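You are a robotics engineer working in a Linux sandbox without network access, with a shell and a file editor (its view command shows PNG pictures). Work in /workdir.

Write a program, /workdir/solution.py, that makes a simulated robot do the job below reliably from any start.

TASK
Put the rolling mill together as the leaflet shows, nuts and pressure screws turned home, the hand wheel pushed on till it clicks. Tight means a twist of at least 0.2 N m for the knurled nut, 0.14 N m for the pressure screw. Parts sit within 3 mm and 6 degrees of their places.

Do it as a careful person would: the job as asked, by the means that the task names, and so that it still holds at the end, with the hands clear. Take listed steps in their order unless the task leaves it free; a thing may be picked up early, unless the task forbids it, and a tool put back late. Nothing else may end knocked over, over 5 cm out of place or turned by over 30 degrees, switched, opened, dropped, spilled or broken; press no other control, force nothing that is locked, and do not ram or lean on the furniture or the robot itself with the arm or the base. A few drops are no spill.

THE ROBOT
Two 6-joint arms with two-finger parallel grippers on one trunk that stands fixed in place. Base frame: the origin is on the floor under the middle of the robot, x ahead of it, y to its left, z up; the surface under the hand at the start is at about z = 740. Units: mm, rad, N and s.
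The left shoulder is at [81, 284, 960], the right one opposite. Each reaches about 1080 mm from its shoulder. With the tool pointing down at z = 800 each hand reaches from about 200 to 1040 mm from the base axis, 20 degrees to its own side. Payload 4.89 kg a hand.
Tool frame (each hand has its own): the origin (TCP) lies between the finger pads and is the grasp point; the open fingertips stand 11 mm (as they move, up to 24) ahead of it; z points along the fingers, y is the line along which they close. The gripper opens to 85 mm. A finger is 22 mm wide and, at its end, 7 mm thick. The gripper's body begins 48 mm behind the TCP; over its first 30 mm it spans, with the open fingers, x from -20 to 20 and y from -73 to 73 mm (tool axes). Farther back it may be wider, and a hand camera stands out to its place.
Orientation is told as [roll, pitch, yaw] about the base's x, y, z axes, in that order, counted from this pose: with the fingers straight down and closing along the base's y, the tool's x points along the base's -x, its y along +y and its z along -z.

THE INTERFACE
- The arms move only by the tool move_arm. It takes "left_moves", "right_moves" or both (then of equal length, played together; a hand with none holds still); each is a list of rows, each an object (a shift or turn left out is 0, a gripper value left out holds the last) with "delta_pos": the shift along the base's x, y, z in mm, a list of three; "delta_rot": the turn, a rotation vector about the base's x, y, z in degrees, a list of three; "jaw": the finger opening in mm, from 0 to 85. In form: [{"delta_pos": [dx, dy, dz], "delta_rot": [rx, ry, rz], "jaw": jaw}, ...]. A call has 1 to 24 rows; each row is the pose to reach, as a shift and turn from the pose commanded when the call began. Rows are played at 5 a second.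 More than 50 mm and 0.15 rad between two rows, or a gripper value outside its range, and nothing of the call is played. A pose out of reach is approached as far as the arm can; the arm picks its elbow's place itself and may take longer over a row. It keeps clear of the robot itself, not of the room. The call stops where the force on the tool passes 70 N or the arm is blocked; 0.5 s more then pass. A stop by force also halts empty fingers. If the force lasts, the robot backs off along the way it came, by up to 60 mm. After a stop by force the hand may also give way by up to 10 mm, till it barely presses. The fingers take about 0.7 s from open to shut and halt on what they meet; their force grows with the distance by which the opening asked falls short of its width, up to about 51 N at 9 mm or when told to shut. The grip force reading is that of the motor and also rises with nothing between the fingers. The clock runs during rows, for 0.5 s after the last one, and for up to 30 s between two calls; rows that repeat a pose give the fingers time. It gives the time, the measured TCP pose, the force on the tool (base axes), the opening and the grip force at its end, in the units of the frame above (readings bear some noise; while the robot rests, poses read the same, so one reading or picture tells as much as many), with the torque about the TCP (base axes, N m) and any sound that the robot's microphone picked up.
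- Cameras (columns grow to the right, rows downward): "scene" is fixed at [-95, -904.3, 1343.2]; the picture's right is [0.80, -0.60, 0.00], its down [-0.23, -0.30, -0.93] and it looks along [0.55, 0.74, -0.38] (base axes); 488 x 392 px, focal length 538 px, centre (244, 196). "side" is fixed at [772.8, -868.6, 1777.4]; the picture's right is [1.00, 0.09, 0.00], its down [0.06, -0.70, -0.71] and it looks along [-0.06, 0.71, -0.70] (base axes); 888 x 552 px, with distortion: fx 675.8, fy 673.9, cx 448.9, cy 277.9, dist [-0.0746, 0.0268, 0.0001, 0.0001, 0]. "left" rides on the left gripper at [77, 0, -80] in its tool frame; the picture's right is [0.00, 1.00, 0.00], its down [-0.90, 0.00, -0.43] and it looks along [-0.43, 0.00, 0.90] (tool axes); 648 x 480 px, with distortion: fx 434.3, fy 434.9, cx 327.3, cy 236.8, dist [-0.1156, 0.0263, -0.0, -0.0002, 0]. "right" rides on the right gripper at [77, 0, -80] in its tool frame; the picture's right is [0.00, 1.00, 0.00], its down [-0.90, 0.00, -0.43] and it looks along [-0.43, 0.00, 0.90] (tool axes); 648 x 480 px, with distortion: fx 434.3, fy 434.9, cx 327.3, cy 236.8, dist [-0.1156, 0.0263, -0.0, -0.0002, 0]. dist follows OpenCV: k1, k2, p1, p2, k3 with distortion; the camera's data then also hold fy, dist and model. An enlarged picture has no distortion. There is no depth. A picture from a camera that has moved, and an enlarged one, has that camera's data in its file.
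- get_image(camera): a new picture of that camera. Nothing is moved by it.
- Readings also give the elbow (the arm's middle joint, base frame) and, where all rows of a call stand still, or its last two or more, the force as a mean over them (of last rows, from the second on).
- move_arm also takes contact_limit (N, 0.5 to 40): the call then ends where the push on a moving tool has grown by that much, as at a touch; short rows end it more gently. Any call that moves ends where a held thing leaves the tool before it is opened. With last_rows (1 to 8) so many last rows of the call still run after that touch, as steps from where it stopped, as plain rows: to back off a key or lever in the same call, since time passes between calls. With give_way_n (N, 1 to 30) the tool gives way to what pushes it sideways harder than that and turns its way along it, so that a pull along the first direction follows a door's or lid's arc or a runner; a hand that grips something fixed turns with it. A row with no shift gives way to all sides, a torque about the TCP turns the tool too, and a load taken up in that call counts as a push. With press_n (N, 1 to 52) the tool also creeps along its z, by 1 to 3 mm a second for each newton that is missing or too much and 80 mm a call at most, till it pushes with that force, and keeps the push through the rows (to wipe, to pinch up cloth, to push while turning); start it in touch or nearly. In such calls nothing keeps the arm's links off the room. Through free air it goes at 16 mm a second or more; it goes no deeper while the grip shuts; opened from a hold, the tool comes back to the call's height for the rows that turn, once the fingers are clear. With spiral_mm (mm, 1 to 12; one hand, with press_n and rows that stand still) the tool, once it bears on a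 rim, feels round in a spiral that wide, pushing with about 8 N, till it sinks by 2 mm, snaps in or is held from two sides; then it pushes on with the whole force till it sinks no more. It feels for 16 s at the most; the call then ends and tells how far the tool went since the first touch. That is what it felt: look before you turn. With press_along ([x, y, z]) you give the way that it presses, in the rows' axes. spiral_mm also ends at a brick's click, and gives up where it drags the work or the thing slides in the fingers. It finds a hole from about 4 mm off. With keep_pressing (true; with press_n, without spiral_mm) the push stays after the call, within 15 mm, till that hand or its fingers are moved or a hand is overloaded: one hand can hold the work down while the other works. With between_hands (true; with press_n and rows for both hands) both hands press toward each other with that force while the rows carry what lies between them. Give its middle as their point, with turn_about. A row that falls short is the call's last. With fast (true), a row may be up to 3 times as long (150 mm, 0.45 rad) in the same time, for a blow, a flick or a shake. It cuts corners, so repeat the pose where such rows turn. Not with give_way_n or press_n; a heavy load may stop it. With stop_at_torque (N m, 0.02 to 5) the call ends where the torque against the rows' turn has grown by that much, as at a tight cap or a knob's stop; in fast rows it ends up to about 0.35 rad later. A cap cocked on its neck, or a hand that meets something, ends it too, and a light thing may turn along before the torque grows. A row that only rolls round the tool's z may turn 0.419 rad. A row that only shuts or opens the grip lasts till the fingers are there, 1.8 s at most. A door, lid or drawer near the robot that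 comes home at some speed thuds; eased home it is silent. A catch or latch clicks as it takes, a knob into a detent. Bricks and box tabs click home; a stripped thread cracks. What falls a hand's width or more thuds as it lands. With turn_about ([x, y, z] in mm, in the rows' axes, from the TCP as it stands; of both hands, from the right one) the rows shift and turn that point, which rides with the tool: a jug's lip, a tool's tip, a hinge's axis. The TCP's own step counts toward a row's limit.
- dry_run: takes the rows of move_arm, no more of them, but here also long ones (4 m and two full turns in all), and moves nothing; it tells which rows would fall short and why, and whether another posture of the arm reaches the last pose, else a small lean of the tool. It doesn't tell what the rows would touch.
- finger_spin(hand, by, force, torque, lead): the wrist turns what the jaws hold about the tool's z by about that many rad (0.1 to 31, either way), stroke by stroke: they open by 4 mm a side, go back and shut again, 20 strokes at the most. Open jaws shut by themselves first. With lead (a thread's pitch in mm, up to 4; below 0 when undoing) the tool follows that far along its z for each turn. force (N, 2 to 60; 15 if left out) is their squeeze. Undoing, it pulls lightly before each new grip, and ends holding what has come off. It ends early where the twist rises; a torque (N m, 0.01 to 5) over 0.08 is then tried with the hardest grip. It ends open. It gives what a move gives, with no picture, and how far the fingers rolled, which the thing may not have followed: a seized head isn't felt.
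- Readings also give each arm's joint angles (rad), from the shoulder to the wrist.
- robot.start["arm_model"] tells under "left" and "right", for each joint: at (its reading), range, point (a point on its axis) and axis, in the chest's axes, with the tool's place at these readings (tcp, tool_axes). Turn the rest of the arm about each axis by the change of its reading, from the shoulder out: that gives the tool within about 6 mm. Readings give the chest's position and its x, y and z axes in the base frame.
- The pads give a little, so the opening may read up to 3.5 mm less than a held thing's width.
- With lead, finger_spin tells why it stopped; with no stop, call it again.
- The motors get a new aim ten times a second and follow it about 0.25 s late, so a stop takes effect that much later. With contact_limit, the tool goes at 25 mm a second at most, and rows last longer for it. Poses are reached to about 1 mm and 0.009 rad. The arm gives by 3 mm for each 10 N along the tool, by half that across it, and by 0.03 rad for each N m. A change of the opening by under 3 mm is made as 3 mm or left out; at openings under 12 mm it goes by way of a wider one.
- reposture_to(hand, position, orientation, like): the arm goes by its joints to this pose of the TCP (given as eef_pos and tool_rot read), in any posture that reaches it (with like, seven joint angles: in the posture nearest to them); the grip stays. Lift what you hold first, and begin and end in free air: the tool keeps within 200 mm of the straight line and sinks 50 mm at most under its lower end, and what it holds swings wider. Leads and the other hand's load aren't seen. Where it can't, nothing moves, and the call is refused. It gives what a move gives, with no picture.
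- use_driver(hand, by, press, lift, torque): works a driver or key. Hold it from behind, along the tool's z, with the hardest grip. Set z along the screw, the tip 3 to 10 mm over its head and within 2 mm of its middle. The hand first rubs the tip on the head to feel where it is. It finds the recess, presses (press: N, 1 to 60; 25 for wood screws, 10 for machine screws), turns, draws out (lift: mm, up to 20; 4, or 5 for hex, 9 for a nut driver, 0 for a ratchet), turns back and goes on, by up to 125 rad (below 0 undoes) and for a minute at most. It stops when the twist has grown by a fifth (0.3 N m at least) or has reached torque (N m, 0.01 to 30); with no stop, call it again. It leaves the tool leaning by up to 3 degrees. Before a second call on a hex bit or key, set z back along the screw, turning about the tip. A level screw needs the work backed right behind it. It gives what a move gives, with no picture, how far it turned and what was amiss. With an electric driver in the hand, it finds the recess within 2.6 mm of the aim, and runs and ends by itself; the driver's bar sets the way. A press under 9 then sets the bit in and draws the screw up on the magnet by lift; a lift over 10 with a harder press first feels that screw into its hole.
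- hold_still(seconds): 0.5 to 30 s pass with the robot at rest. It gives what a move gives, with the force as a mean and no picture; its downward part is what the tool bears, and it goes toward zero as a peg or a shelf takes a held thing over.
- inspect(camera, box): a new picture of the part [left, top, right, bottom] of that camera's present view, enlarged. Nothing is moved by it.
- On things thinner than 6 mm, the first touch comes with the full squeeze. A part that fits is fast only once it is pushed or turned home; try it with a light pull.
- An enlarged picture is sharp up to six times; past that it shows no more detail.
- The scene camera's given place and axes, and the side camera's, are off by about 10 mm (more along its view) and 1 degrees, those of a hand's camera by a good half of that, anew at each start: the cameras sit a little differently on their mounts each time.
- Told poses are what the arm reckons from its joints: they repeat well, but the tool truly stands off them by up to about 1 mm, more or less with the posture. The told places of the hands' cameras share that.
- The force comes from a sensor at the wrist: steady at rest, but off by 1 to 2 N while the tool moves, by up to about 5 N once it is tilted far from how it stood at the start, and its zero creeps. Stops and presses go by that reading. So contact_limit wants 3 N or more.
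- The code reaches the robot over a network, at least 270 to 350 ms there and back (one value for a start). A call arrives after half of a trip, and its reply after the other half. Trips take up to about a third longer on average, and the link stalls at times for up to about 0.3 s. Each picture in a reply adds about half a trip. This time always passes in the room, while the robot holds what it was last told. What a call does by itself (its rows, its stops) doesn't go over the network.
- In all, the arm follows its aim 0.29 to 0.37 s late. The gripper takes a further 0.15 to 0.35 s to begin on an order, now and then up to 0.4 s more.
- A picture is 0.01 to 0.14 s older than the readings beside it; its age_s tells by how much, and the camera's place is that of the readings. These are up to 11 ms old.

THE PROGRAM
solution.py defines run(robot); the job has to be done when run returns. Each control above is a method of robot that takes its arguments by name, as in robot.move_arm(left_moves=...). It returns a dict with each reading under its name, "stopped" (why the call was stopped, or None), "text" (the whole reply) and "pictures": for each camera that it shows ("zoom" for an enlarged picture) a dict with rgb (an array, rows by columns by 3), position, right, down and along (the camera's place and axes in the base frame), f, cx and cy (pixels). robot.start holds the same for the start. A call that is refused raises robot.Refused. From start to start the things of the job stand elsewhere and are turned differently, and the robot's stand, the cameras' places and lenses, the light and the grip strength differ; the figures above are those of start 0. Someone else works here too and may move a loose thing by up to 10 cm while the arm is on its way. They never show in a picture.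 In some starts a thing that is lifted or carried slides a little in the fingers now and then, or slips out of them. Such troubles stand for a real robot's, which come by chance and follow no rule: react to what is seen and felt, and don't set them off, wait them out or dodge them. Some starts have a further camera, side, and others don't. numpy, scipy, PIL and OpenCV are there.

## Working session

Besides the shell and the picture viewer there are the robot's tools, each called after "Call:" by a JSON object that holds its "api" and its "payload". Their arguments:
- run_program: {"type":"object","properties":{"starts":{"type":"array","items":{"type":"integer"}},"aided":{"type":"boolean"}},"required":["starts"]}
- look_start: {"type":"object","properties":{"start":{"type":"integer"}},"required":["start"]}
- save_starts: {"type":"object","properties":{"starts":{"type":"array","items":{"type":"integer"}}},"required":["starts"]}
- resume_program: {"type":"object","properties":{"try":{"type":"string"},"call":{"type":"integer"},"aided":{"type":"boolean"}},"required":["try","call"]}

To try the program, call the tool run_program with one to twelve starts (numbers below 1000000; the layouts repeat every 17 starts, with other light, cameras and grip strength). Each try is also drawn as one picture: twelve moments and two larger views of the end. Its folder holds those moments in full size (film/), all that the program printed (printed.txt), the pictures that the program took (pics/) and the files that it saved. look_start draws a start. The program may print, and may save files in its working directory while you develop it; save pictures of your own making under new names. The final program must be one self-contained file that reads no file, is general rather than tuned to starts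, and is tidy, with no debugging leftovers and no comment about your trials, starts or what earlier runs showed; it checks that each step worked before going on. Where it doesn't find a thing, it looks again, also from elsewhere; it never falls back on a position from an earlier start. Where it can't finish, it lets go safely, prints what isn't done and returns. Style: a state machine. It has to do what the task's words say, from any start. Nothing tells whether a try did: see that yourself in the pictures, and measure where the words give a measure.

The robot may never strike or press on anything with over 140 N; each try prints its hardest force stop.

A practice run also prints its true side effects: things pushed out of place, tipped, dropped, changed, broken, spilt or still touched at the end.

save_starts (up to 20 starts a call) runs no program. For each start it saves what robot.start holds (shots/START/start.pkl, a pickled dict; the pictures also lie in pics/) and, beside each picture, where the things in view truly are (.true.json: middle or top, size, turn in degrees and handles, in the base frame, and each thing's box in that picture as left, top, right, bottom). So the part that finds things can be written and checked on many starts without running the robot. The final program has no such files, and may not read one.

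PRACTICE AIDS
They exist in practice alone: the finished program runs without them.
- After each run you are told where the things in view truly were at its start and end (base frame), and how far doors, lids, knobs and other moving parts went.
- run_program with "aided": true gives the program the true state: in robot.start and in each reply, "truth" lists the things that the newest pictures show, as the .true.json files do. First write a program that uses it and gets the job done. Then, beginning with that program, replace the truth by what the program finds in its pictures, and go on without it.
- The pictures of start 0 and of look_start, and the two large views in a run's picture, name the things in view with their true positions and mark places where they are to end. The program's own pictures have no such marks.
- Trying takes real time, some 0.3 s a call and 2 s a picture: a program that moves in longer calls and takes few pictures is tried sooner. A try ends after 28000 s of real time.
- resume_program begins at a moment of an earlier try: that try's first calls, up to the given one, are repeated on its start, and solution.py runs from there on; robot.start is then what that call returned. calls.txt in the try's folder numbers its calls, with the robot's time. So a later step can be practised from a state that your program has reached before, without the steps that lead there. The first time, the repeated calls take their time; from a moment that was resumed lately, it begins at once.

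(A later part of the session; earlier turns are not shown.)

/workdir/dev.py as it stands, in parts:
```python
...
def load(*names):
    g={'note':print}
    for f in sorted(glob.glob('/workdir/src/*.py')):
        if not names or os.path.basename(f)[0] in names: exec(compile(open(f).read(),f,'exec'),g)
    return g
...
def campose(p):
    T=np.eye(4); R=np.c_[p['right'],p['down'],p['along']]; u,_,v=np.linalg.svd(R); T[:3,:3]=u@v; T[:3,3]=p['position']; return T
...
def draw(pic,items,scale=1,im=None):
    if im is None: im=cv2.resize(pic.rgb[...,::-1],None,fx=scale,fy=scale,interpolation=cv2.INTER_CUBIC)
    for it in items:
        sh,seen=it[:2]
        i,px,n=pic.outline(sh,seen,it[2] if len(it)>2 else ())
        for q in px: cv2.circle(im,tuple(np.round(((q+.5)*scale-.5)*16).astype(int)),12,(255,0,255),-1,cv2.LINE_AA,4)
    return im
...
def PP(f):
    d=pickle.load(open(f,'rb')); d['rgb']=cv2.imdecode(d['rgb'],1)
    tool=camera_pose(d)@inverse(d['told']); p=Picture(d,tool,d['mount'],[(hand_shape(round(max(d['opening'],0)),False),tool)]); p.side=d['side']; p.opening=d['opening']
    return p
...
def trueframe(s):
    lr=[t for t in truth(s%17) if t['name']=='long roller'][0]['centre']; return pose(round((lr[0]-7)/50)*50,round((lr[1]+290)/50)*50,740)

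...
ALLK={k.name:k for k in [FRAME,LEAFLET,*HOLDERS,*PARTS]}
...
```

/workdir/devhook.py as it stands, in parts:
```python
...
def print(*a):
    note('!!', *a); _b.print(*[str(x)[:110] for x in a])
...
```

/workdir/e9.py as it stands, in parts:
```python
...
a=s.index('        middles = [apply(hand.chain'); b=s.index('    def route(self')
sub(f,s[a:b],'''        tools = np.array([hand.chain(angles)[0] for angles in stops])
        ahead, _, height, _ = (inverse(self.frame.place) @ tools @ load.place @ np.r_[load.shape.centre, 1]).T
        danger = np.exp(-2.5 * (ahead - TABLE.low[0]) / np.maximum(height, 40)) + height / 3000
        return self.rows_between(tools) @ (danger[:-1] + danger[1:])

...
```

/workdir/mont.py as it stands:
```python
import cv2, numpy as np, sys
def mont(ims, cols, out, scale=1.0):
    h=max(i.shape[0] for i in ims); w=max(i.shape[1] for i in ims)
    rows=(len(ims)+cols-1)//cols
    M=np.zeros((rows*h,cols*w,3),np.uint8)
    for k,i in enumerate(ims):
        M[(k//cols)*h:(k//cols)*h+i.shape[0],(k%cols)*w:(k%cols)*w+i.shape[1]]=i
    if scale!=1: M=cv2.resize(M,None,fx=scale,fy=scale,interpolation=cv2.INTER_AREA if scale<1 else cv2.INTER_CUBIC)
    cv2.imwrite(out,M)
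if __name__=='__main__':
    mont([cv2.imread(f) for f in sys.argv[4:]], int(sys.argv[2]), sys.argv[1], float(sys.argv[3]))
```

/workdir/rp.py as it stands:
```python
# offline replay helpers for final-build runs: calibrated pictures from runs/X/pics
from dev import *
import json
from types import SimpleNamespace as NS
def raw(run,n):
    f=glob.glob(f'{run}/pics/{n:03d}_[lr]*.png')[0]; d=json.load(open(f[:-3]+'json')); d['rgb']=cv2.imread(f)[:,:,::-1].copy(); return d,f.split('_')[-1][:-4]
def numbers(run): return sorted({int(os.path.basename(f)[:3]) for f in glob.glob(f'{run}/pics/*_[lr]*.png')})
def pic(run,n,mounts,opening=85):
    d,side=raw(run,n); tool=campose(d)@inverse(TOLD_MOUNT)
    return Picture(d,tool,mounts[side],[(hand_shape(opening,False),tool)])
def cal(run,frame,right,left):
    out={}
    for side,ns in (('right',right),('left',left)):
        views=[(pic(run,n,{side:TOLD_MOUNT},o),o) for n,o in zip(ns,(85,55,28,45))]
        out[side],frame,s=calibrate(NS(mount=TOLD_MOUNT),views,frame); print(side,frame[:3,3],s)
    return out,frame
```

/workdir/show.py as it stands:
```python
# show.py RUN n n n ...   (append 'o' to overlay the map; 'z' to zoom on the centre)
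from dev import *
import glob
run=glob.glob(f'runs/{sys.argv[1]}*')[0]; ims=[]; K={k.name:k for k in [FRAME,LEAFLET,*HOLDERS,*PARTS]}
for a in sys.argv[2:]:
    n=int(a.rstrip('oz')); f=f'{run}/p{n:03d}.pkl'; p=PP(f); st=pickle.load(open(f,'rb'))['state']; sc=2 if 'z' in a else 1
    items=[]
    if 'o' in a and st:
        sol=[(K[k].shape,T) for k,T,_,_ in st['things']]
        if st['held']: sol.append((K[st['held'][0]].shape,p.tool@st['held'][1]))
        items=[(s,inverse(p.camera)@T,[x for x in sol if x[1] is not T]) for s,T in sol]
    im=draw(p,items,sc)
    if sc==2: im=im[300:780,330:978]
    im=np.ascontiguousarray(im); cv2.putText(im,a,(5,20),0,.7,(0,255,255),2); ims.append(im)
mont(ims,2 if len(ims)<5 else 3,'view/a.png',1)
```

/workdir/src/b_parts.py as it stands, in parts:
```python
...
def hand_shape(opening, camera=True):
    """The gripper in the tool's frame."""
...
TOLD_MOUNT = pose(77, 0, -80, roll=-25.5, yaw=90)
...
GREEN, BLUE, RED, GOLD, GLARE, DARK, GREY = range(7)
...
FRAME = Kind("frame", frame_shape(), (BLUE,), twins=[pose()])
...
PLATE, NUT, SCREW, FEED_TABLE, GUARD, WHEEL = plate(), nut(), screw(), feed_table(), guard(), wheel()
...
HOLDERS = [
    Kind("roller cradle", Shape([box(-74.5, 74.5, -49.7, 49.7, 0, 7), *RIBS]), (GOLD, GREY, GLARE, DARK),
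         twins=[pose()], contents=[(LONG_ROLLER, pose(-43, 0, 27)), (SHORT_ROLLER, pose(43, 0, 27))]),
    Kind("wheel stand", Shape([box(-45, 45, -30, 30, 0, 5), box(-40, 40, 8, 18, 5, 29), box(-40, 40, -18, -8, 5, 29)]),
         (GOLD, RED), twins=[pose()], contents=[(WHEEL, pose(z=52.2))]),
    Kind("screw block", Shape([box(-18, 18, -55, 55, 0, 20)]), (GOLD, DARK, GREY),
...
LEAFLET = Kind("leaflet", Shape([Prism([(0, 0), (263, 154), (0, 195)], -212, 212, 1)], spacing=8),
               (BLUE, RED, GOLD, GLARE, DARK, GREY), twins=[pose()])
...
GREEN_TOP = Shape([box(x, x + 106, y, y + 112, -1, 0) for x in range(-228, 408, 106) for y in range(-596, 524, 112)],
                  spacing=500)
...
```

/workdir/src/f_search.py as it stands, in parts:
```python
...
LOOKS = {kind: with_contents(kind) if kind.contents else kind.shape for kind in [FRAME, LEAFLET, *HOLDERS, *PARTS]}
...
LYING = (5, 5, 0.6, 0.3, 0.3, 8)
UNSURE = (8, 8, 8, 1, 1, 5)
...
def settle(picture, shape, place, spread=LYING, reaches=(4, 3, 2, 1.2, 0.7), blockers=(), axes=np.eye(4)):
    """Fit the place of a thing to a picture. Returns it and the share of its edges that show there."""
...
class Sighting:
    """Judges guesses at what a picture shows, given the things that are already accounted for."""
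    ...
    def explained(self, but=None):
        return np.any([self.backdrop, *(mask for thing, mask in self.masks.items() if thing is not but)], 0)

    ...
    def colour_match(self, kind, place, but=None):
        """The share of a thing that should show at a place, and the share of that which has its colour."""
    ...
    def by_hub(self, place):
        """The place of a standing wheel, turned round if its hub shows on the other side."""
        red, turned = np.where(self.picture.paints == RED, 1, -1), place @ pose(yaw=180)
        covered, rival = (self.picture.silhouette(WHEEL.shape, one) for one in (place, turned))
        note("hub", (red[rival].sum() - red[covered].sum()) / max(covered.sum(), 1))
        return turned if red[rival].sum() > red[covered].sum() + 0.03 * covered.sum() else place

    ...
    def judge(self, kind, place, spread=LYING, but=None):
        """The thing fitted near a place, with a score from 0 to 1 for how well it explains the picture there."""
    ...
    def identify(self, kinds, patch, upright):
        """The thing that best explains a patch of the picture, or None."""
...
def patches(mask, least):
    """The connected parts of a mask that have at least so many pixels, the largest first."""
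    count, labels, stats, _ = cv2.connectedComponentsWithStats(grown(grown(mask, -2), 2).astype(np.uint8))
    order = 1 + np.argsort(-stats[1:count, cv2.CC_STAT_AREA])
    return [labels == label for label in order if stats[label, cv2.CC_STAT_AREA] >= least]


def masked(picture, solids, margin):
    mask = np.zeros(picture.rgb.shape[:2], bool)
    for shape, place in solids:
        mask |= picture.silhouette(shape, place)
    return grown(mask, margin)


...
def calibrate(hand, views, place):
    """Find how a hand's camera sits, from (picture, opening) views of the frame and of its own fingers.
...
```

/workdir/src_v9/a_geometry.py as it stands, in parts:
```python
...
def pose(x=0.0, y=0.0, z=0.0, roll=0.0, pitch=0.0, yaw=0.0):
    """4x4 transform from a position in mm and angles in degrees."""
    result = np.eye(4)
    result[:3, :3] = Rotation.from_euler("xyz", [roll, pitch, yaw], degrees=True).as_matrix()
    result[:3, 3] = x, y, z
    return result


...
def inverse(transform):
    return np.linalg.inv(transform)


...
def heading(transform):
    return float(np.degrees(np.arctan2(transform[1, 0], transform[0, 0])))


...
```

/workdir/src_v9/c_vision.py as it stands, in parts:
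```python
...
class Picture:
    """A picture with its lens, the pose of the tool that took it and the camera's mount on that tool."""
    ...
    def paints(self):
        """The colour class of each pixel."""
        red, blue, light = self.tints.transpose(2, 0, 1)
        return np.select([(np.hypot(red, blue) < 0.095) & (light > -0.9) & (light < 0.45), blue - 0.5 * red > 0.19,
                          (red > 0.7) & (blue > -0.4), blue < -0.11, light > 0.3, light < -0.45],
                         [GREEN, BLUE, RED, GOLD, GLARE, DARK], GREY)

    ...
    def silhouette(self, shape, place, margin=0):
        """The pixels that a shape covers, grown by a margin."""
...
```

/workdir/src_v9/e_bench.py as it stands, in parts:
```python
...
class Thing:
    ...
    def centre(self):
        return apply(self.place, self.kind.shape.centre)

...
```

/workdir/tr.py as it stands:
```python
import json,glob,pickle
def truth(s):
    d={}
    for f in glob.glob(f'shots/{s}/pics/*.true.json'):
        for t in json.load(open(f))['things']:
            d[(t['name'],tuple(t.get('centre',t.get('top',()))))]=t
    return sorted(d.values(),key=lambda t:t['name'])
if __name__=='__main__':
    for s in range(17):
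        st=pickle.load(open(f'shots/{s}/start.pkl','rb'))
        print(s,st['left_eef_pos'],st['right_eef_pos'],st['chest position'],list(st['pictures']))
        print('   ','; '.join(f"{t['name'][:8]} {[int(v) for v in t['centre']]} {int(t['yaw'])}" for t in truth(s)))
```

```bash
cd /workdir && export OMP_NUM_THREADS=1 OPENBLAS_NUM_THREADS=1; python3 show.py 035_start210 17o 18o 19o 26o; grep -n "^lacking\|== search\|== choose step [0-3] \|== rummage" runs/035_start210/log.txt | cut -c1-130 | head -40
```

```text
49:lacking ['roller cradle', 'wheel stand', 'long roller', 'short roller', 'feed table', 'hand wheel'] [[731.0, 325.0, 749.0], [54
72:== choose step 0 saddle bearing cpu 47
105:== choose step 1 saddle bearing cpu 49
137:== choose step 2 long roller cpu 51
138:== search step 2 long roller cpu 51
141:lacking ['roller cradle', 'wheel stand', 'long roller', 'short roller', 'feed table', 'hand wheel'] []
144:lacking ['roller cradle', 'wheel stand', 'long roller', 'short roller', 'feed table', 'hand wheel'] [[533.0, 564.0, 749.0]]
147:lacking ['roller cradle', 'wheel stand', 'long roller', 'short roller', 'feed table', 'hand wheel'] [[533.0, 564.0, 749.0], [6
150:lacking ['roller cradle', 'wheel stand', 'long roller', 'short roller', 'feed table', 'hand wheel'] [[533.0, 564.0, 749.0], [6
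153:lacking ['roller cradle', 'wheel stand', 'long roller', 'short roller', 'feed table', 'hand wheel'] [[533.0, 564.0, 749.0], [6
156:lacking ['roller cradle', 'wheel stand', 'long roller', 'short roller', 'feed table', 'hand wheel'] [[533.0, 564.0, 749.0], [6
160:lacking ['roller cradle', 'wheel stand', 'long roller', 'short roller', 'feed table', 'hand wheel'] [[533.0, 564.0, 749.0], [6
163:lacking ['roller cradle', 'wheel stand', 'long roller', 'short roller', 'feed table', 'hand wheel'] [[533.0, 564.0, 749.0], [6
164:== rummage step 2 long roller cpu 71
198:== choose step 2 long roller cpu 86
230:== choose step 3 double bearing cpu 87
296:== search step 5 short roller cpu 91
299:lacking ['roller cradle', 'wheel stand', 'short roller', 'feed table', 'hand wheel'] [[457.0, 561.0, 749.0]]
302:lacking ['roller cradle', 'wheel stand', 'short roller', 'feed table', 'hand wheel'] [[457.0, 561.0, 749.0], [676.0, 561.0, 74
305:lacking ['roller cradle', 'wheel stand', 'short roller', 'feed table', 'hand wheel'] [[457.0, 561.0, 749.0], [676.0, 561.0, 74
308:lacking ['roller cradle', 'wheel stand', 'short roller', 'feed table', 'hand wheel'] [[457.0, 561.0, 749.0], [676.0, 561.0, 74
311:lacking ['roller cradle', 'wheel stand', 'short roller', 'feed table', 'hand wheel'] [[457.0, 561.0, 749.0], [676.0, 561.0, 74
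314:lacking ['roller cradle', 'wheel stand', 'short roller', 'feed table', 'hand wheel'] [[457.0, 561.0, 749.0], [676.0, 561.0, 74
318:lacking ['roller cradle', 'wheel stand', 'short roller', 'feed table', 'hand wheel'] [[457.0, 561.0, 749.0], [676.0, 561.0, 74
321:lacking ['roller cradle', 'wheel stand', 'short roller', 'feed table', 'hand wheel'] [[457.0, 561.0, 749.0], [676.0, 561.0, 74
322:== rummage step 5 short roller cpu 105
863:== search step 17 feed table cpu 158
866:lacking ['roller cradle', 'wheel stand', 'feed table', 'hand wheel'] []
869:lacking ['roller cradle', 'wheel stand', 'feed table', 'hand wheel'] []
872:lacking ['roller cradle', 'wheel stand', 'feed table', 'hand wheel'] [[602.0, 353.0, 749.0], [699.0, -205.0, 749.0]]
875:lacking ['roller cradle', 'wheel stand', 'feed table', 'hand wheel'] [[602.0, 353.0, 749.0], [699.0, -205.0, 749.0]]
878:lacking ['roller cradle', 'wheel stand', 'feed table', 'hand wheel'] [[602.0, 353.0, 749.0], [699.0, -205.0, 749.0], [641.0, -
881:lacking ['roller cradle', 'wheel stand', 'feed table', 'hand wheel'] [[602.0, 353.0, 749.0], [699.0, -205.0, 749.0], [641.0, -
885:lacking ['roller cradle', 'wheel stand', 'feed table', 'hand wheel'] [[602.0, 353.0, 749.0], [699.0, -205.0, 749.0], [641.0, -
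888:lacking ['roller cradle', 'wheel stand', 'feed table', 'hand wheel'] [[602.0, 353.0, 749.0], [699.0, -205.0, 749.0], [641.0, -
889:== rummage step 17 feed table cpu 172
1003:== search step 19 hand wheel cpu 258
1006:lacking ['roller cradle', 'wheel stand', 'hand wheel'] []
1009:lacking ['roller cradle', 'wheel stand', 'hand wheel'] [[545.0, 564.0, 749.0]]
1012:lacking ['roller cradle', 'wheel stand', 'hand wheel'] [[545.0, 564.0, 749.0]]
```

View /workdir/view/a.png

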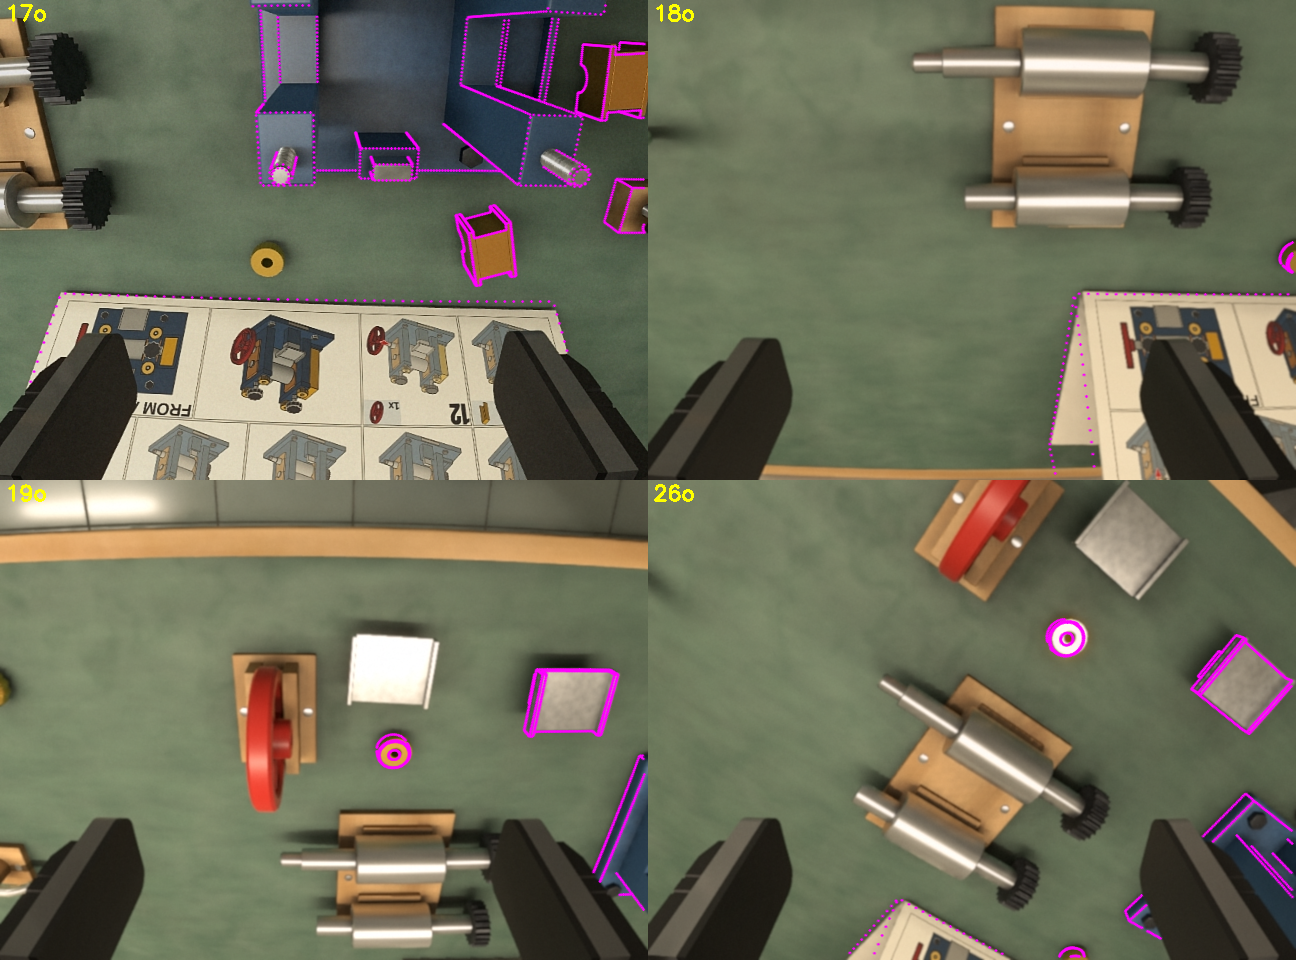

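```bash
cd /workdir && export OMP_NUM_THREADS=1 OPENBLAS_NUM_THREADS=1; awk '/== calibrate/{p=1} /== survey/{p=0} p' runs/035_start210/log.txt | grep "\[p" | tr -d '\n'; echo; cat > t38.py <<'E'
from dev import *
from types import SimpleNamespace as NS
G=Sighting.by_hub.__globals__; G['note']=lambda *a: None
run='runs/035_start210'
d=pickle.load(open(f'{run}/p018.pkl','rb')); st=d['state']; old=d['mount']
th=[Thing(ALLK[n],q,l,s) for n,q,l,s in st['things']]
ps=[PP(f'{run}/p{n:03d}.pkl') for n in range(3,7)]; print([p.side for p in ps])
m,fr,s=calibrate(NS(mount=TOLD_MOUNT),[(p,p.opening) for p in ps],pose(595.5,40.8,740,yaw=-.3))
print(s,fr[:3,3]); print(inverse(TOLD_MOUNT)@old); print(inverse(TOLD_MOUNT)@m)
for mount in (old,m):
  for n in (18,19,26,28):
    p=PP(f'{run}/p{n:03d}.pkl'); p.mount=mount
    top=p.silhouette(GREEN_TOP,th[0].place); sg=Sighting(p,th[0].place[2,3],th,~top)
    out=[]
    for q in patches((p.paints!=GREEN)&~sg.explained(),600):
        t=sg.identify([*HOLDERS,FEED_TABLE],q,True); out.append(t and (t.kind.name,t.centre.round().tolist(),round(float(t.score),2)))
    print(n,out)
E
python3 t38.py; cat src/c_vision.py
```

```text
  [p003 right]  [p004 right]  [p005 right]  [p006 right]  [p007 left]  [p008 left]  [p009 left]  [p010 left]
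['right', 'right', 'right', 'right']
0.661746062465793 [599.62  48.62 739.12]
[[ 1.    0.    0.01  1.41]
 [-0.    1.    0.   -0.68]
 [-0.01 -0.    1.   15.85]
 [ 0.    0.    0.    1.  ]]
[[ 1.    0.    0.01  1.41]
 [-0.    1.    0.   -0.68]
 [-0.01 -0.    1.   15.85]
 [ 0.    0.    0.    1.  ]]
18 [('roller cradle', [650.0, -236.0, 746.0], 0.12)]
19 [('wheel stand', [480.0, -337.0, 754.0], 0.5)]
26 [('feed table', [438.0, -255.0, 756.0], 0.26)]
28 [('feed table', [666.0, -165.0, 756.0], 0.2), None]
18 [('roller cradle', [650.0, -236.0, 746.0], 0.12)]
19 [('wheel stand', [480.0, -337.0, 754.0], 0.5)]
26 [('feed table', [438.0, -255.0, 756.0], 0.26)]
28 [('feed table', [666.0, -165.0, 756.0], 0.2), None]
# ---------------------------------------------------------------- vision

EDGE_CONTRAST = 2.5
DIRECTIONS = 12


class Picture:
    """A picture with its lens, the pose of the tool that took it and the camera's mount on that tool."""

    def __init__(self, data, tool, mount, blockers=()):
        self.rgb = np.ascontiguousarray(data["rgb"], np.uint8)
        self.focal = np.array([data["f"], data.get("fy", data["f"])], np.float32)
        self.centre = np.array([data["cx"], data["cy"]], np.float32) - 0.5
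        self.lens = np.array(data.get("dist", (0, 0)), np.float32)[:2]
        self.tool, self.mount = tool, mount
        self.blockers = list(blockers)

    @property
    def camera(self):
        return self.tool @ self.mount

    def slopes(self):
        """Gradients of the three colours, along the columns and along the rows."""
        tones = cv2.GaussianBlur(np.sqrt(self.rgb.astype(np.float32) + 12) * 20, (0, 0), 0.9)
        return [cv2.Sobel(tones, -1, dx, 1 - dx, scale=0.125) for dx in (1, 0)]

    def edge_maps(self):
        """For each of several directions, how clear an edge with that normal lies near each pixel."""
        gx, gy = self.slopes
        xx, xy, yy = ((a * b).mean(2) for a, b in ((gx, gx), (gx, gy), (gy, gy)))
        maps = []
        for angle in np.arange(DIRECTIONS) * np.pi / DIRECTIONS:
            c, s = float(np.cos(angle)), float(np.sin(angle))
            across = c * c * xx + 2 * c * s * xy + s * s * yy
            clarity = np.maximum(across - 3 * (xx + yy - across), 0) / (across + (2 * EDGE_CONTRAST) ** 2)
            maps.append(cv2.GaussianBlur(cv2.dilate(clarity, np.ones((3, 3))), (0, 0), 1.0))
        return np.array(maps)

    def tints(self):
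        """How much redder, bluer and lighter than the green of the bench top each pixel is."""
        tones = np.log(cv2.GaussianBlur(self.rgb.astype(np.float32), (0, 0), 1.2) + 6)
        tints = np.dstack([tones[..., 0] - tones[..., 1], tones[..., 2] - tones[..., 1], tones[..., 1]])
        green = np.array([-0.17, -0.13, 4.7])
        for width in (0.13, 0.08):
            near = np.hypot(*(tints[::4, ::4, :2] - green[:2]).transpose(2, 0, 1)) < width
            if near.sum() > 200:
                green = np.median(tints[::4, ::4][near], 0)
        return tints - green

    def paints(self):
        """The colour class of each pixel."""
        red, blue, light = self.tints.transpose(2, 0, 1)
        return np.select([(np.hypot(red, blue) < 0.095) & (light > -0.9) & (light < 0.45), blue - 0.5 * red > 0.19,
                          (red > 0.7) & (blue > -0.4), blue < -0.11, light > 0.3, light < -0.45],
                         [GREEN, BLUE, RED, GOLD, GLARE, DARK], GREY)

    def bent(self, x, y, z):
        """Columns and rows of points whose coordinates in the camera's frame are given."""
        depth = np.maximum(z, 1.0)
        x, y = x / depth, y / depth
        square = np.minimum(x * x + y * y, 2.0)
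        gain = 1 + square * (self.lens[0] + self.lens[1] * square)
        return x * gain * self.focal[0] + self.centre[0], y * gain * self.focal[1] + self.centre[1]

    def pixels(self, points):
        return np.stack(self.bent(*points.T), 1)

    def project(self, points):
        return self.pixels(apply(inverse(self.camera), np.atleast_2d(points)))

    def rays(self, pixels):
        """Directions, in base axes, in which the pixels look."""
        bent = flat = (np.atleast_2d(pixels) - self.centre) / self.focal
        for _ in range(8):
            square = (flat ** 2).sum(1, keepdims=True)
            flat = bent / (1 + self.lens[0] * square + self.lens[1] * square ** 2)
        return unit(np.c_[flat, np.ones(len(flat))] @ self.camera[:3, :3].T)

    def on_level(self, pixels, level):
        """The points at a given height that the pixels show."""
        eye, rays = self.camera[:3, 3], self.rays(pixels)
        return eye + rays * (level - eye[2]) / np.minimum(rays[:, 2:], -0.05)

    def contains(self, pixels, margin=3):
        return ((pixels > margin) & (pixels < np.array(self.rgb.shape[1::-1]) - 1 - margin)).all(1)

    def silhouette(self, shape, place, margin=0):
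        """The pixels that a shape covers, grown by a margin."""
        mask = np.zeros(self.rgb.shape[:2], np.uint8)
        seen = inverse(self.camera) @ place
        for corners in shape.hulls:
            points = apply(seen, corners)
            points = points[points[:, 2] > 10]
            if len(points) > 2:
                hull = cv2.convexHull(np.round(np.clip(self.pixels(points), -3000, 3000) * 4).astype(np.int32))
                cv2.fillConvexPoly(mask, hull, 1, shift=2)
        return grown(mask, margin)

    def facing_edges(self, shape, seen):
        """Edge points that a shape, posed in the camera's frame, shows: their indices and normals in the picture."""
        index = shape.visible(inverse(seen)[:3, 3])
        points = apply(seen, shape.points[index])
        along = self.pixels(points + 0.5 * shape.tangents[index] @ seen[:3, :3].T) - self.pixels(points)
        keep = (points[:, 2] > 20) & (np.linalg.norm(along, axis=1) * points[:, 2] > 0.1 * self.focal[0])
        return index[keep], unit(along[keep])[:, ::-1] * (1, -1)

    def shows(self, points, blockers=()):
        """Which of the points, given in the camera's frame, lie in the picture and are not hidden."""
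        keep = self.contains(self.pixels(points)) & (np.abs(points[:, :2]).max(1, initial=0) < 1.1 * points[:, 2])
        for other, place in [*self.blockers, *blockers]:
            into = inverse(place) @ self.camera
            keep[keep] = ~other.hides(apply(into, points[keep]), into[:3, 3])
        return keep

    def outline(self, shape, seen, blockers=()):
        """The edge points of a shape that show in the picture: indices, pixels and normals."""
        index, normals = self.facing_edges(shape, seen)
        points = apply(seen, shape.points[index])
        keep = self.shows(points, blockers)
        return index[keep], self.pixels(points[keep]), normals[keep]

    def edge_offsets(self, pixels, normals, reach):
        """For each pixel, how far along its normal the likeliest edge lies, and how clear it is (0 to 1)."""
        steps = np.arange(-np.ceil(reach) - 1, np.ceil(reach) + 2)
        grid = (pixels[:, None] + steps[None, :, None] * normals[:, None]).astype(np.float32)
        gx, gy = (cv2.remap(slope, grid[..., 0], grid[..., 1], cv2.INTER_LINEAR) for slope in self.slopes)
        nx, ny = normals[:, 0, None, None], normals[:, 1, None, None]
        across = np.sqrt(((gx * nx + gy * ny) ** 2).mean(2))
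        along = np.sqrt(((gy * nx - gx * ny) ** 2).mean(2))
        before, here, after = across[:, :-2], across[:, 1:-1], across[:, 2:]
        peak = (here >= before) & (here > after) & (here > 1.8 * along[:, 1:-1])
        offsets = steps[1:-1] + 0.5 * (after - before) / np.maximum(2 * here - before - after, 1e-6) * peak
        clarity = peak * here ** 2 / (here ** 2 + EDGE_CONTRAST ** 2)
        best = np.argmax(clarity * here ** 0.25 * np.exp(-1.5 * (offsets / reach) ** 2), 1)
        rows = np.arange(len(best))
        return offsets[rows, best], clarity[rows, best]


def grown(mask, margin):
    kernel = cv2.getStructuringElement(cv2.MORPH_ELLIPSE, (2 * abs(margin) + 1,) * 2)
    return (cv2.dilate if margin > 0 else cv2.erode)(mask.astype(np.uint8), kernel) > 0


def fit_edges(sights, places, spread, reaches):
    """Adjust parameters till the edges of shapes lie on the edges in pictures.

    sights: (picture, shape, blockers) triples; places(x): each shape's pose in its camera's frame;
    spread: prior deviation of each parameter; reaches: search range in mm for each round.
    Returns the parameters, the share of each sight's edges that was found, and the covariance.
    """
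    spread = np.asarray(spread, float)
    x = np.zeros(len(spread))
    normal, support = np.eye(len(x)), []
    for reach in reaches:
        seen = places(x)
        nudged = [places(x + 0.01 * row) for row in np.eye(len(x))]
        rows, gaps, weights, widths, support = [], [], [], [], []
        for k, (picture, shape, blockers) in enumerate(sights):
            index, pixels, normals = picture.outline(shape, seen[k], blockers)
            if len(index) < 8:
                support.append(0.0)
                continue
            points = shape.points[index]
            scale = picture.focal[0] / np.median(apply(seen[k], points)[:, 2])
            width = max(reach * scale, 1.5)
            offsets, clarity = picture.edge_offsets(pixels, normals, width)
            slopes = [((picture.pixels(apply(place[k], points)) - pixels) * normals).sum(1) for place in nudged]
            rows.append(np.array(slopes).T * 100 * spread)
            gaps.append(offsets)
            weights.append(clarity / (1.0 + 0.5 * width) ** 2)
            widths.append(np.full(len(index), width))
            support.append(float(np.mean(clarity * (np.abs(offsets) < max(0.5 * scale, 1.2)))))
        if not rows:
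            break
        rows, gaps, weights, widths = np.vstack(rows), *map(np.concatenate, (gaps, weights, widths))
        step = np.zeros(len(x))
        for tolerance in (1.0, 0.6, 0.4, 0.3):
            robust = weights / (1 + ((gaps - rows @ step) / (tolerance * widths)) ** 2) ** 2
            normal = rows.T @ (rows * robust[:, None]) + np.eye(len(x))
            step = np.linalg.solve(normal, rows.T @ (robust * gaps) - x / spread)
        x = x + step * spread
    return x, support, np.linalg.inv(normal) * np.outer(spread, spread)
```

```bash
cd /workdir && export OMP_NUM_THREADS=1 OPENBLAS_NUM_THREADS=1; cat > t39.py <<'E'
from dev import *
G=Sighting.by_hub.__globals__; G['note']=lambda *a: None
run='runs/035_start210'; ims=[]
pal=np.array([(0,160,0),(255,0,0),(0,0,255),(0,200,255),(255,255,255),(0,0,0),(128,128,128)],np.uint8)
for n,kind,at in ((18,HOLDERS[0],pose(650,-240,739.4)),(19,HOLDERS[1],pose(480,-335,739.4))):
    d=pickle.load(open(f'{run}/p{n:03d}.pkl','rb')); st=d['state']
    th=[Thing(ALLK[n],q,l,s) for n,q,l,s in st['things']]; p=PP(f'{run}/p{n:03d}.pkl')
    top=p.silhouette(GREEN_TOP,th[0].place); sg=Sighting(p,th[0].place[2,3],th,~top)
    for sp in (LYING,UNSURE,(10,10,25,1,1,5)):
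        pl,sup=settle(p,LOOKS[kind],at,sp,(8,6,4,3,2,1.2,.7)); print(kind.name,pl[:3,3],round(heading(pl),1),round(sup,2),sg.colour_match(kind,pl),sg.judge(kind,pl,sp).score)
        if sp is LYING: ims.append(draw(p,[(LOOKS[kind],inverse(p.camera)@pl)]))
    ims.append(pal[p.paints])
mont(ims,2,'view/a.png',1)
for r in sorted(glob.glob('runs/03[5-6]*')):
    o=[]
    for side in ('right','left'):
        for f in sorted(glob.glob(r+'/p0[1-3]*.pkl')):
            d=pickle.load(open(f,'rb'))
            if d['side']==side and not np.allclose(d['mount'],d['told']): m=inverse(d['told'])@d['mount']; o.append((m[:3,3].round(1).tolist(),round(m[0,0],3))); break
    print(r[5:],o)
E
python3 t39.py
```

```text
roller cradle [ 649.62 -236.01  739.7 ] -0.0 0.6 (np.float64(1.0), np.float64(1.0)) 0.1209085840738384
roller cradle [ 649.18 -236.28  741.34] 0.0 0.6 (np.float64(1.0), np.float64(1.0)) 0.12062316274414246
roller cradle [ 649.18 -236.28  741.35] 0.0 0.6 (np.float64(1.0), np.float64(1.0)) 0.12049482971023401
wheel stand [ 480.1  -336.57  739.28] 0.0 0.6 (np.float64(1.0), np.float64(0.9833333333333333)) 0.49711838593410035
wheel stand [ 480.8  -336.78  737.84] 0.1 0.62 (np.float64(1.0), np.float64(0.9833333333333333)) 0.5272568310695664
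wheel stand [ 480.82 -336.78  737.79] 0.1 0.62 (np.float64(1.0), np.float64(0.9833333333333333)) 0.5258562338799034
035_start205 [([6.6, -7.0, -9.0], np.float64(1.005)), ([-4.7, 0.5, -0.3], np.float64(1.001))]
035_start206 [([10.7, -1.8, 3.2], np.float64(1.003)), ([-2.6, -6.2, 2.1], np.float64(1.003))]
035_start208 [([-4.0, 5.4, 5.9], np.float64(1.004)), ([-0.6, -0.0, -4.1], np.float64(1.003))]
035_start210 [([1.4, -0.7, 15.9], np.float64(1.003)), ([2.6, 1.5, 18.3], np.float64(1.002))]
035_start211 [([-0.5, -0.3, 9.8], np.float64(1.002)), ([2.2, 5.5, -7.4], np.float64(1.003))]
035_start213 [([1.3, -4.8, 3.7], np.float64(1.003)), ([-7.7, 0.8, 6.8], np.float64(1.003))]
035_start215 [([-0.6, -9.9, 6.6], np.float64(1.004)), ([1.4, -1.8, -13.2], np.float64(1.002))]
035_start216 [([5.3, 3.6, 2.3], np.float64(1.0)), ([-0.9, -3.9, -0.3], np.float64(1.003))]
035_start217 [([-2.2, 1.6, 1.2], np.float64(1.004)), ([-3.3, 3.0, -5.9], np.float64(1.004))]
035_start219 [([4.4, -3.3, -0.6], np.float64(1.002)), ([-1.6, 0.4, -0.6], np.float64(1.002))]
036_start221 [([3.2, 3.9, -1.6], np.float64(1.003)), ([0.6, -7.2, -5.7], np.float64(1.004))]
036_start223 [([0.3, -1.1, 3.9], np.float64(1.005)), ([1.2, -0.5, -4.8], np.float64(1.003))]
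036_start224 [([-0.3, -1.4, -0.0], np.float64(1.003)), ([-3.2, 3.0, -3.6], np.float64(1.002))]
036_start226 [([2.7, -4.8, 11.9], np.float64(1.003)), ([-1.2, -3.2, 1.7], np.float64(1.004))]
036_start228 [([7.0, 6.5, 2.7], np.float64(1.003)), ([0.3, 1.3, 0.4], np.float64(1.003))]
036_start229 [([-8.0, 0.5, 11.9], np.float64(1.003)), ([2.8, -1.1, -8.7], np.float64(1.001))]
036_start230 [([-5.0, -0.3, -10.0], np.float64(1.004)), ([-0.3, 3.2, 9.2], np.float64(1.003))]
036_start231 [([-1.3, 5.2, 3.6], np.float64(1.004)), ([7.2, 5.7, -0.6], np.float64(1.001))]
036_start235 [([-0.7, -0.2, 0.1], np.float64(1.003)), ([-1.3, -2.7, 9.5], np.float64(1.003))]
036_start236 [([-2.3, 1.4, 1.4], np.float64(1.002)), ([-1.1, 3.0, -0.4], np.float64(1.004))]
```

View /workdir/view/a.png

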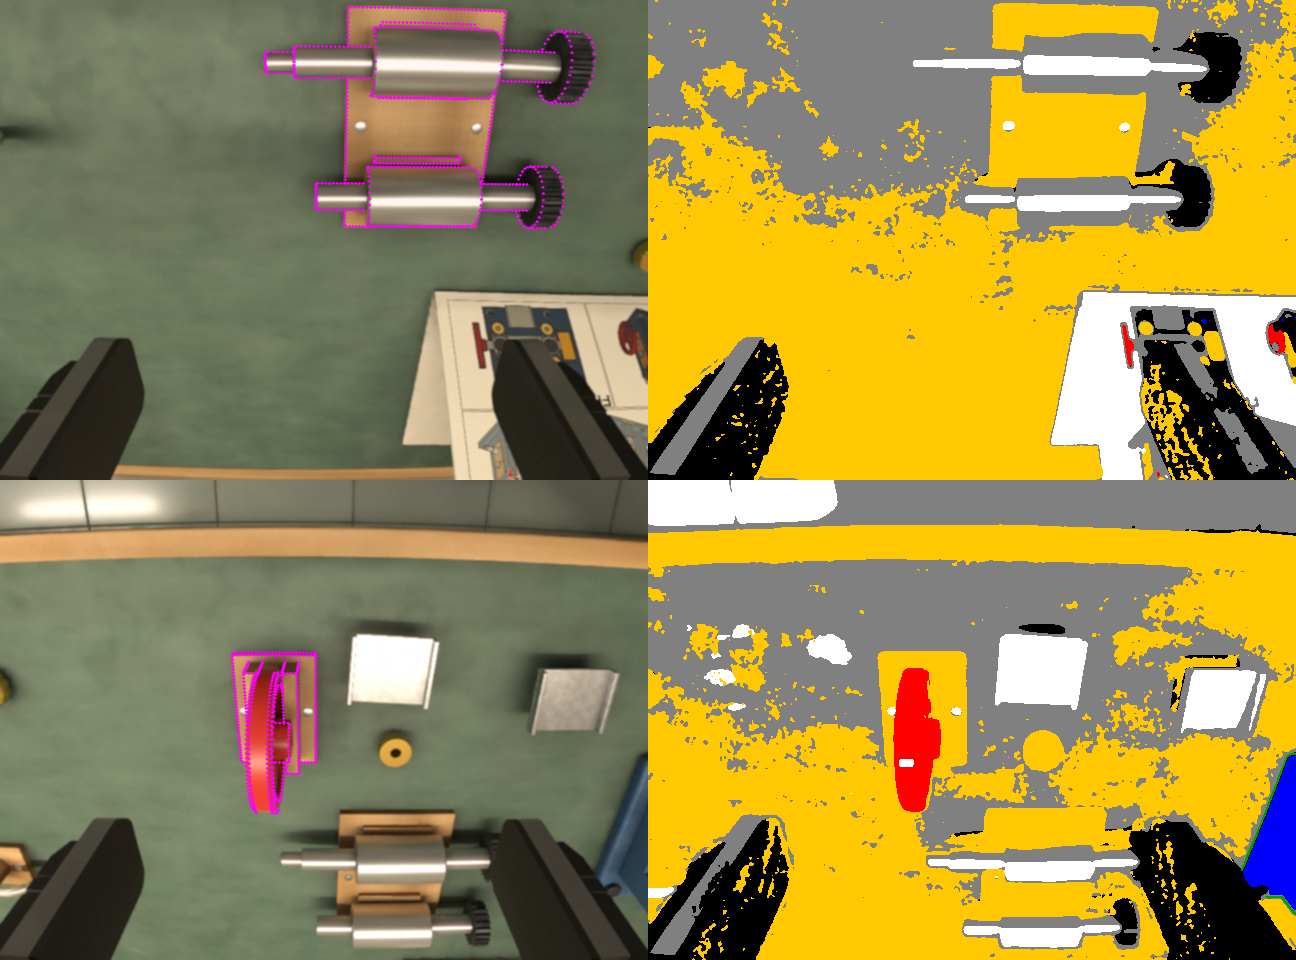

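Call:
{"api": "save_starts", "payload": {"starts": [1000,1001,1002,1003,1004,1005,1006,1007,1008,1009,1010,1011,1012,1013,1014,1015,1016,1017,1018,1019]}}

```text
shots/1000: start.pkl, pics/000_scene.true.json, pics/000_right.true.json, pics/000_left.true.json, pics/000_side.true.json
shots/1001: start.pkl, pics/000_scene.true.json, pics/000_right.true.json, pics/000_left.true.json, pics/000_side.true.json
shots/1002: start.pkl, pics/000_scene.true.json, pics/000_right.true.json, pics/000_left.true.json, pics/000_side.true.json
shots/1003: start.pkl, pics/000_scene.true.json, pics/000_right.true.json, pics/000_left.true.json, pics/000_side.true.json
shots/1004: start.pkl, pics/000_scene.true.json, pics/000_right.true.json, pics/000_left.true.json, pics/000_side.true.json
shots/1005: start.pkl, pics/000_scene.true.json, pics/000_right.true.json, pics/000_left.true.json, pics/000_side.true.json
shots/1006: start.pkl, pics/000_scene.true.json, pics/000_right.true.json, pics/000_left.true.json, pics/000_side.true.json
shots/1007: start.pkl, pics/000_scene.true.json, pics/000_right.true.json, pics/000_left.true.json, pics/000_side.true.json
shots/1008: start.pkl, pics/000_scene.true.json, pics/000_right.true.json, pics/000_left.true.json, pics/000_side.true.json
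shots/1009: start.pkl, pics/000_scene.true.json, pics/000_right.true.json, pics/000_left.true.json, pics/000_side.true.json
shots/1010: start.pkl, pics/000_scene.true.json, pics/000_right.true.json, pics/000_left.true.json, pics/000_side.true.json
shots/1011: start.pkl, pics/000_scene.true.json, pics/000_right.true.json, pics/000_left.true.json, pics/000_side.true.json
shots/1012: start.pkl, pics/000_scene.true.json, pics/000_right.true.json, pics/000_left.true.json, pics/000_side.true.json
shots/1013: start.pkl, pics/000_scene.true.json, pics/000_right.true.json, pics/000_left.true.json, pics/000_side.true.json
shots/1014: start.pkl, pics/000_scene.true.json, pics/000_right.true.json, pics/000_left.true.json, pics/000_side.true.json
shots/1015: start.pkl, pics/000_scene.true.json, pics/000_right.true.json, pics/000_left.true.json, pics/000_side.true.json
shots/1016: start.pkl, pics/000_scene.true.json, pics/000_right.true.json, pics/000_left.true.json, pics/000_side.true.json
shots/1017: start.pkl, pics/000_scene.true.json, pics/000_right.true.json, pics/000_left.true.json, pics/000_side.true.json
shots/1018: start.pkl, pics/000_scene.true.json, pics/000_right.true.json, pics/000_left.true.json, pics/000_side.true.json
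shots/1019: start.pkl, pics/000_scene.true.json, pics/000_right.true.json, pics/000_left.true.json, pics/000_side.true.json
```

```bash
cd /workdir && ls shots | wc -l; ls shots | tr '\n' ' '
```

```text
39
0 1 10 1000 1001 1002 1003 1004 1005 1006 1007 1008 1009 1010 1011 1012 1013 1014 1015 1016 1017 1018 1019 11 12 13 14 15 16 2 3 4 416 420 5 6 7 8 9 
```

```bash
cd /workdir && export OMP_NUM_THREADS=1 OPENBLAS_NUM_THREADS=1; cat > t40.py <<'E'
from rp import *
def tint(p):
    t=np.log(cv2.GaussianBlur(p.rgb.astype(np.float32),(0,0),1.2)+6); return np.dstack([t[...,0]-t[...,1],t[...,2]-t[...,1],t[...,1]])
out=[]
for run in sorted(glob.glob('runs/0*_start*')):
    s=int(run.split('start')[1]); fr=trueframe(s)
    if not os.path.isdir(run+'/pics'): continue
    per={'left':[],'right':[]}
    for n in numbers(run)[:24]:
        try: d,side=raw(run,n)
        except Exception: continue
        if len(per[side])>=5 or n==0: continue
        tool=campose(d)@inverse(TOLD_MOUNT); p=Picture(d,tool,TOLD_MOUNT,[(hand_shape(85,False),tool)])
        m=p.silhouette(GREEN_TOP,fr,-8)&~p.silhouette(FRAME.shape,fr,15)&~masked(p,p.blockers,10)&~p.silhouette(LEAFLET.shape,fr@pose(190),30)
        if m.mean()>.3: t=tint(p); per[side].append(np.r_[np.median(t[m],0),(p.paints[m]==GREEN).mean()])
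    for side,v in per.items():
        if v: out.append((s,side,np.array(v)))
pickle.dump(out,open('/tmp/greens.pkl','wb'))
seen={}
for s,side,v in out: seen[s,side]=v
A=np.array([np.r_[s,np.median(v,0),np.ptp(v,axis=0)[:3],v[:,3].min()] for (s,side),v in seen.items()])
print(len(A),'mean',A[:,1:4].mean(0),'sd',A[:,1:4].std(0),'min',A[:,1:4].min(0),'max',A[:,1:4].max(0),'corr',np.corrcoef(A[:,1],A[:,2])[0,1],'within',A[:,5:8].mean(0),A[:,5:8].max(0))
print(A[np.argsort(A[:,-1])][:12])
d=np.hypot(A[:,1]+.17,A[:,2]+.13); print(np.sort(d)[-15:])
E
python3 t40.py
```

```text
70 mean [-0.14 -0.13  4.74] sd [0.03 0.04 0.14] min [-0.21 -0.24  4.42] max [-0.07 -0.05  5.  ] corr -0.7481495728195929 within [0.01 0.01 0.22] [0.03 0.03 0.37]
[[420.    -0.15  -0.16   4.83   0.84   0.02   0.03   0.37   0.62]
 [310.    -0.12  -0.16   4.77   0.74   0.01   0.01   0.19   0.69]
 [424.    -0.14  -0.09   4.82   0.81   0.02   0.01   0.19   0.69]
 [421.    -0.14  -0.14   4.74   0.76   0.01   0.01   0.16   0.7 ]
 [418.    -0.2   -0.08   4.9    0.77   0.01   0.     0.17   0.7 ]
 [413.    -0.14  -0.18   4.74   0.75   0.01   0.02   0.17   0.7 ]
 [226.    -0.14  -0.14   4.58   0.75   0.01   0.01   0.11   0.7 ]
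 [422.    -0.12  -0.16   4.91   0.75   0.01   0.     0.12   0.7 ]
 [235.    -0.08  -0.24   4.79   0.74   0.01   0.     0.1    0.7 ]
 [413.    -0.09  -0.18   4.67   0.74   0.01   0.01   0.19   0.71]
 [422.    -0.09  -0.19   5.     0.75   0.     0.01   0.28   0.71]
 [319.    -0.14  -0.11   4.72   0.75   0.01   0.01   0.3    0.71]]
[0.07 0.08 0.08 0.08 0.08 0.08 0.09 0.09 0.1  0.1  0.1  0.11 0.11 0.11 0.14]
```

```bash
cd /workdir && export OMP_NUM_THREADS=1 OPENBLAS_NUM_THREADS=1; cat > t40.py <<'E'
from rp import *
def tint(p):
    t=np.log(cv2.GaussianBlur(p.rgb.astype(np.float32),(0,0),1.2)+6); return np.dstack([t[...,0]-t[...,1],t[...,2]-t[...,1],t[...,1]])
def pictures():
    for run in sorted(glob.glob('runs/0*_start*')):
        s=int(run.split('start')[1]); fs=sorted(glob.glob(run+'/p0[012]*.pkl'))
        if fs:
            for f in fs:
                try: p=PP(f)
                except Exception: break
                yield s,p.side,p
        elif os.path.isdir(run+'/pics'):
            for n in numbers(run)[1:24]:
                d,side=raw(run,n); tool=campose(d)@inverse(TOLD_MOUNT); yield s,side,Picture(d,tool,TOLD_MOUNT,[(hand_shape(85,False),tool)])
    for f in sorted(glob.glob('shots/*/start.pkl')):
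        st=pickle.load(open(f,'rb'))
        for side in ('left','right'):
            d=st['pictures'][side]; tool=campose(d)@inverse(TOLD_MOUNT); yield int(f.split('/')[1]),side,Picture(d,tool,TOLD_MOUNT,[(hand_shape(85,False),tool)])
if __name__=='__main__':
    seen={}
    for s,side,p in pictures():
        if len(seen.get((s,side),()))>=4: continue
        fr=trueframe(s)
        m=p.silhouette(GREEN_TOP,fr,-8)&~p.silhouette(FRAME.shape,fr,15)&~masked(p,p.blockers,10)&~p.silhouette(LEAFLET.shape,fr@pose(190),30)
        if m.mean()>.12: t=tint(p); seen.setdefault((s,side),[]).append(np.r_[np.median(t[m],0),(p.paints[m]==GREEN).mean()])
    A=np.array([np.r_[s,side=='left',np.median(v,0),np.min(v,0)[3]] for (s,side),v in seen.items()])
    pickle.dump(A,open('/tmp/greens.pkl','wb'))
    print(len(A),'mean',A[:,2:5].mean(0),'sd',A[:,2:5].std(0),'min',A[:,2:5].min(0),'max',A[:,2:5].max(0))
    print(A[np.argsort(A[:,-1])][:10])
    d=np.hypot(A[:,2]+.17,A[:,3]+.13); print(np.sort(d)[-15:])
E
python3 t40.py
```

```text
198 mean [-0.14 -0.14  4.74] sd [0.03 0.04 0.14] min [-0.22 -0.24  4.37] max [-0.06 -0.05  5.06]
[[ 210.      0.     -0.07   -0.24    4.74    0.39    0.  ]
 [   2.      1.     -0.17   -0.14    4.72    0.76    0.19]
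 [   8.      1.     -0.18   -0.14    4.87    0.8     0.2 ]
 [  18.      1.     -0.2    -0.11    4.67    0.74    0.57]
 [1012.      1.     -0.16   -0.15    4.37    0.65    0.65]
 [  13.      0.     -0.2    -0.08    4.75    0.76    0.69]
 [ 421.      0.     -0.14   -0.14    4.76    0.77    0.7 ]
 [   5.      1.     -0.15   -0.16    4.61    0.79    0.7 ]
 [ 418.      1.     -0.2    -0.08    4.85    0.76    0.7 ]
 [ 413.      1.     -0.14   -0.18    4.69    0.78    0.7 ]]
[0.1  0.1  0.1  0.1  0.11 0.11 0.11 0.11 0.11 0.11 0.12 0.12 0.13 0.14 0.15]
```

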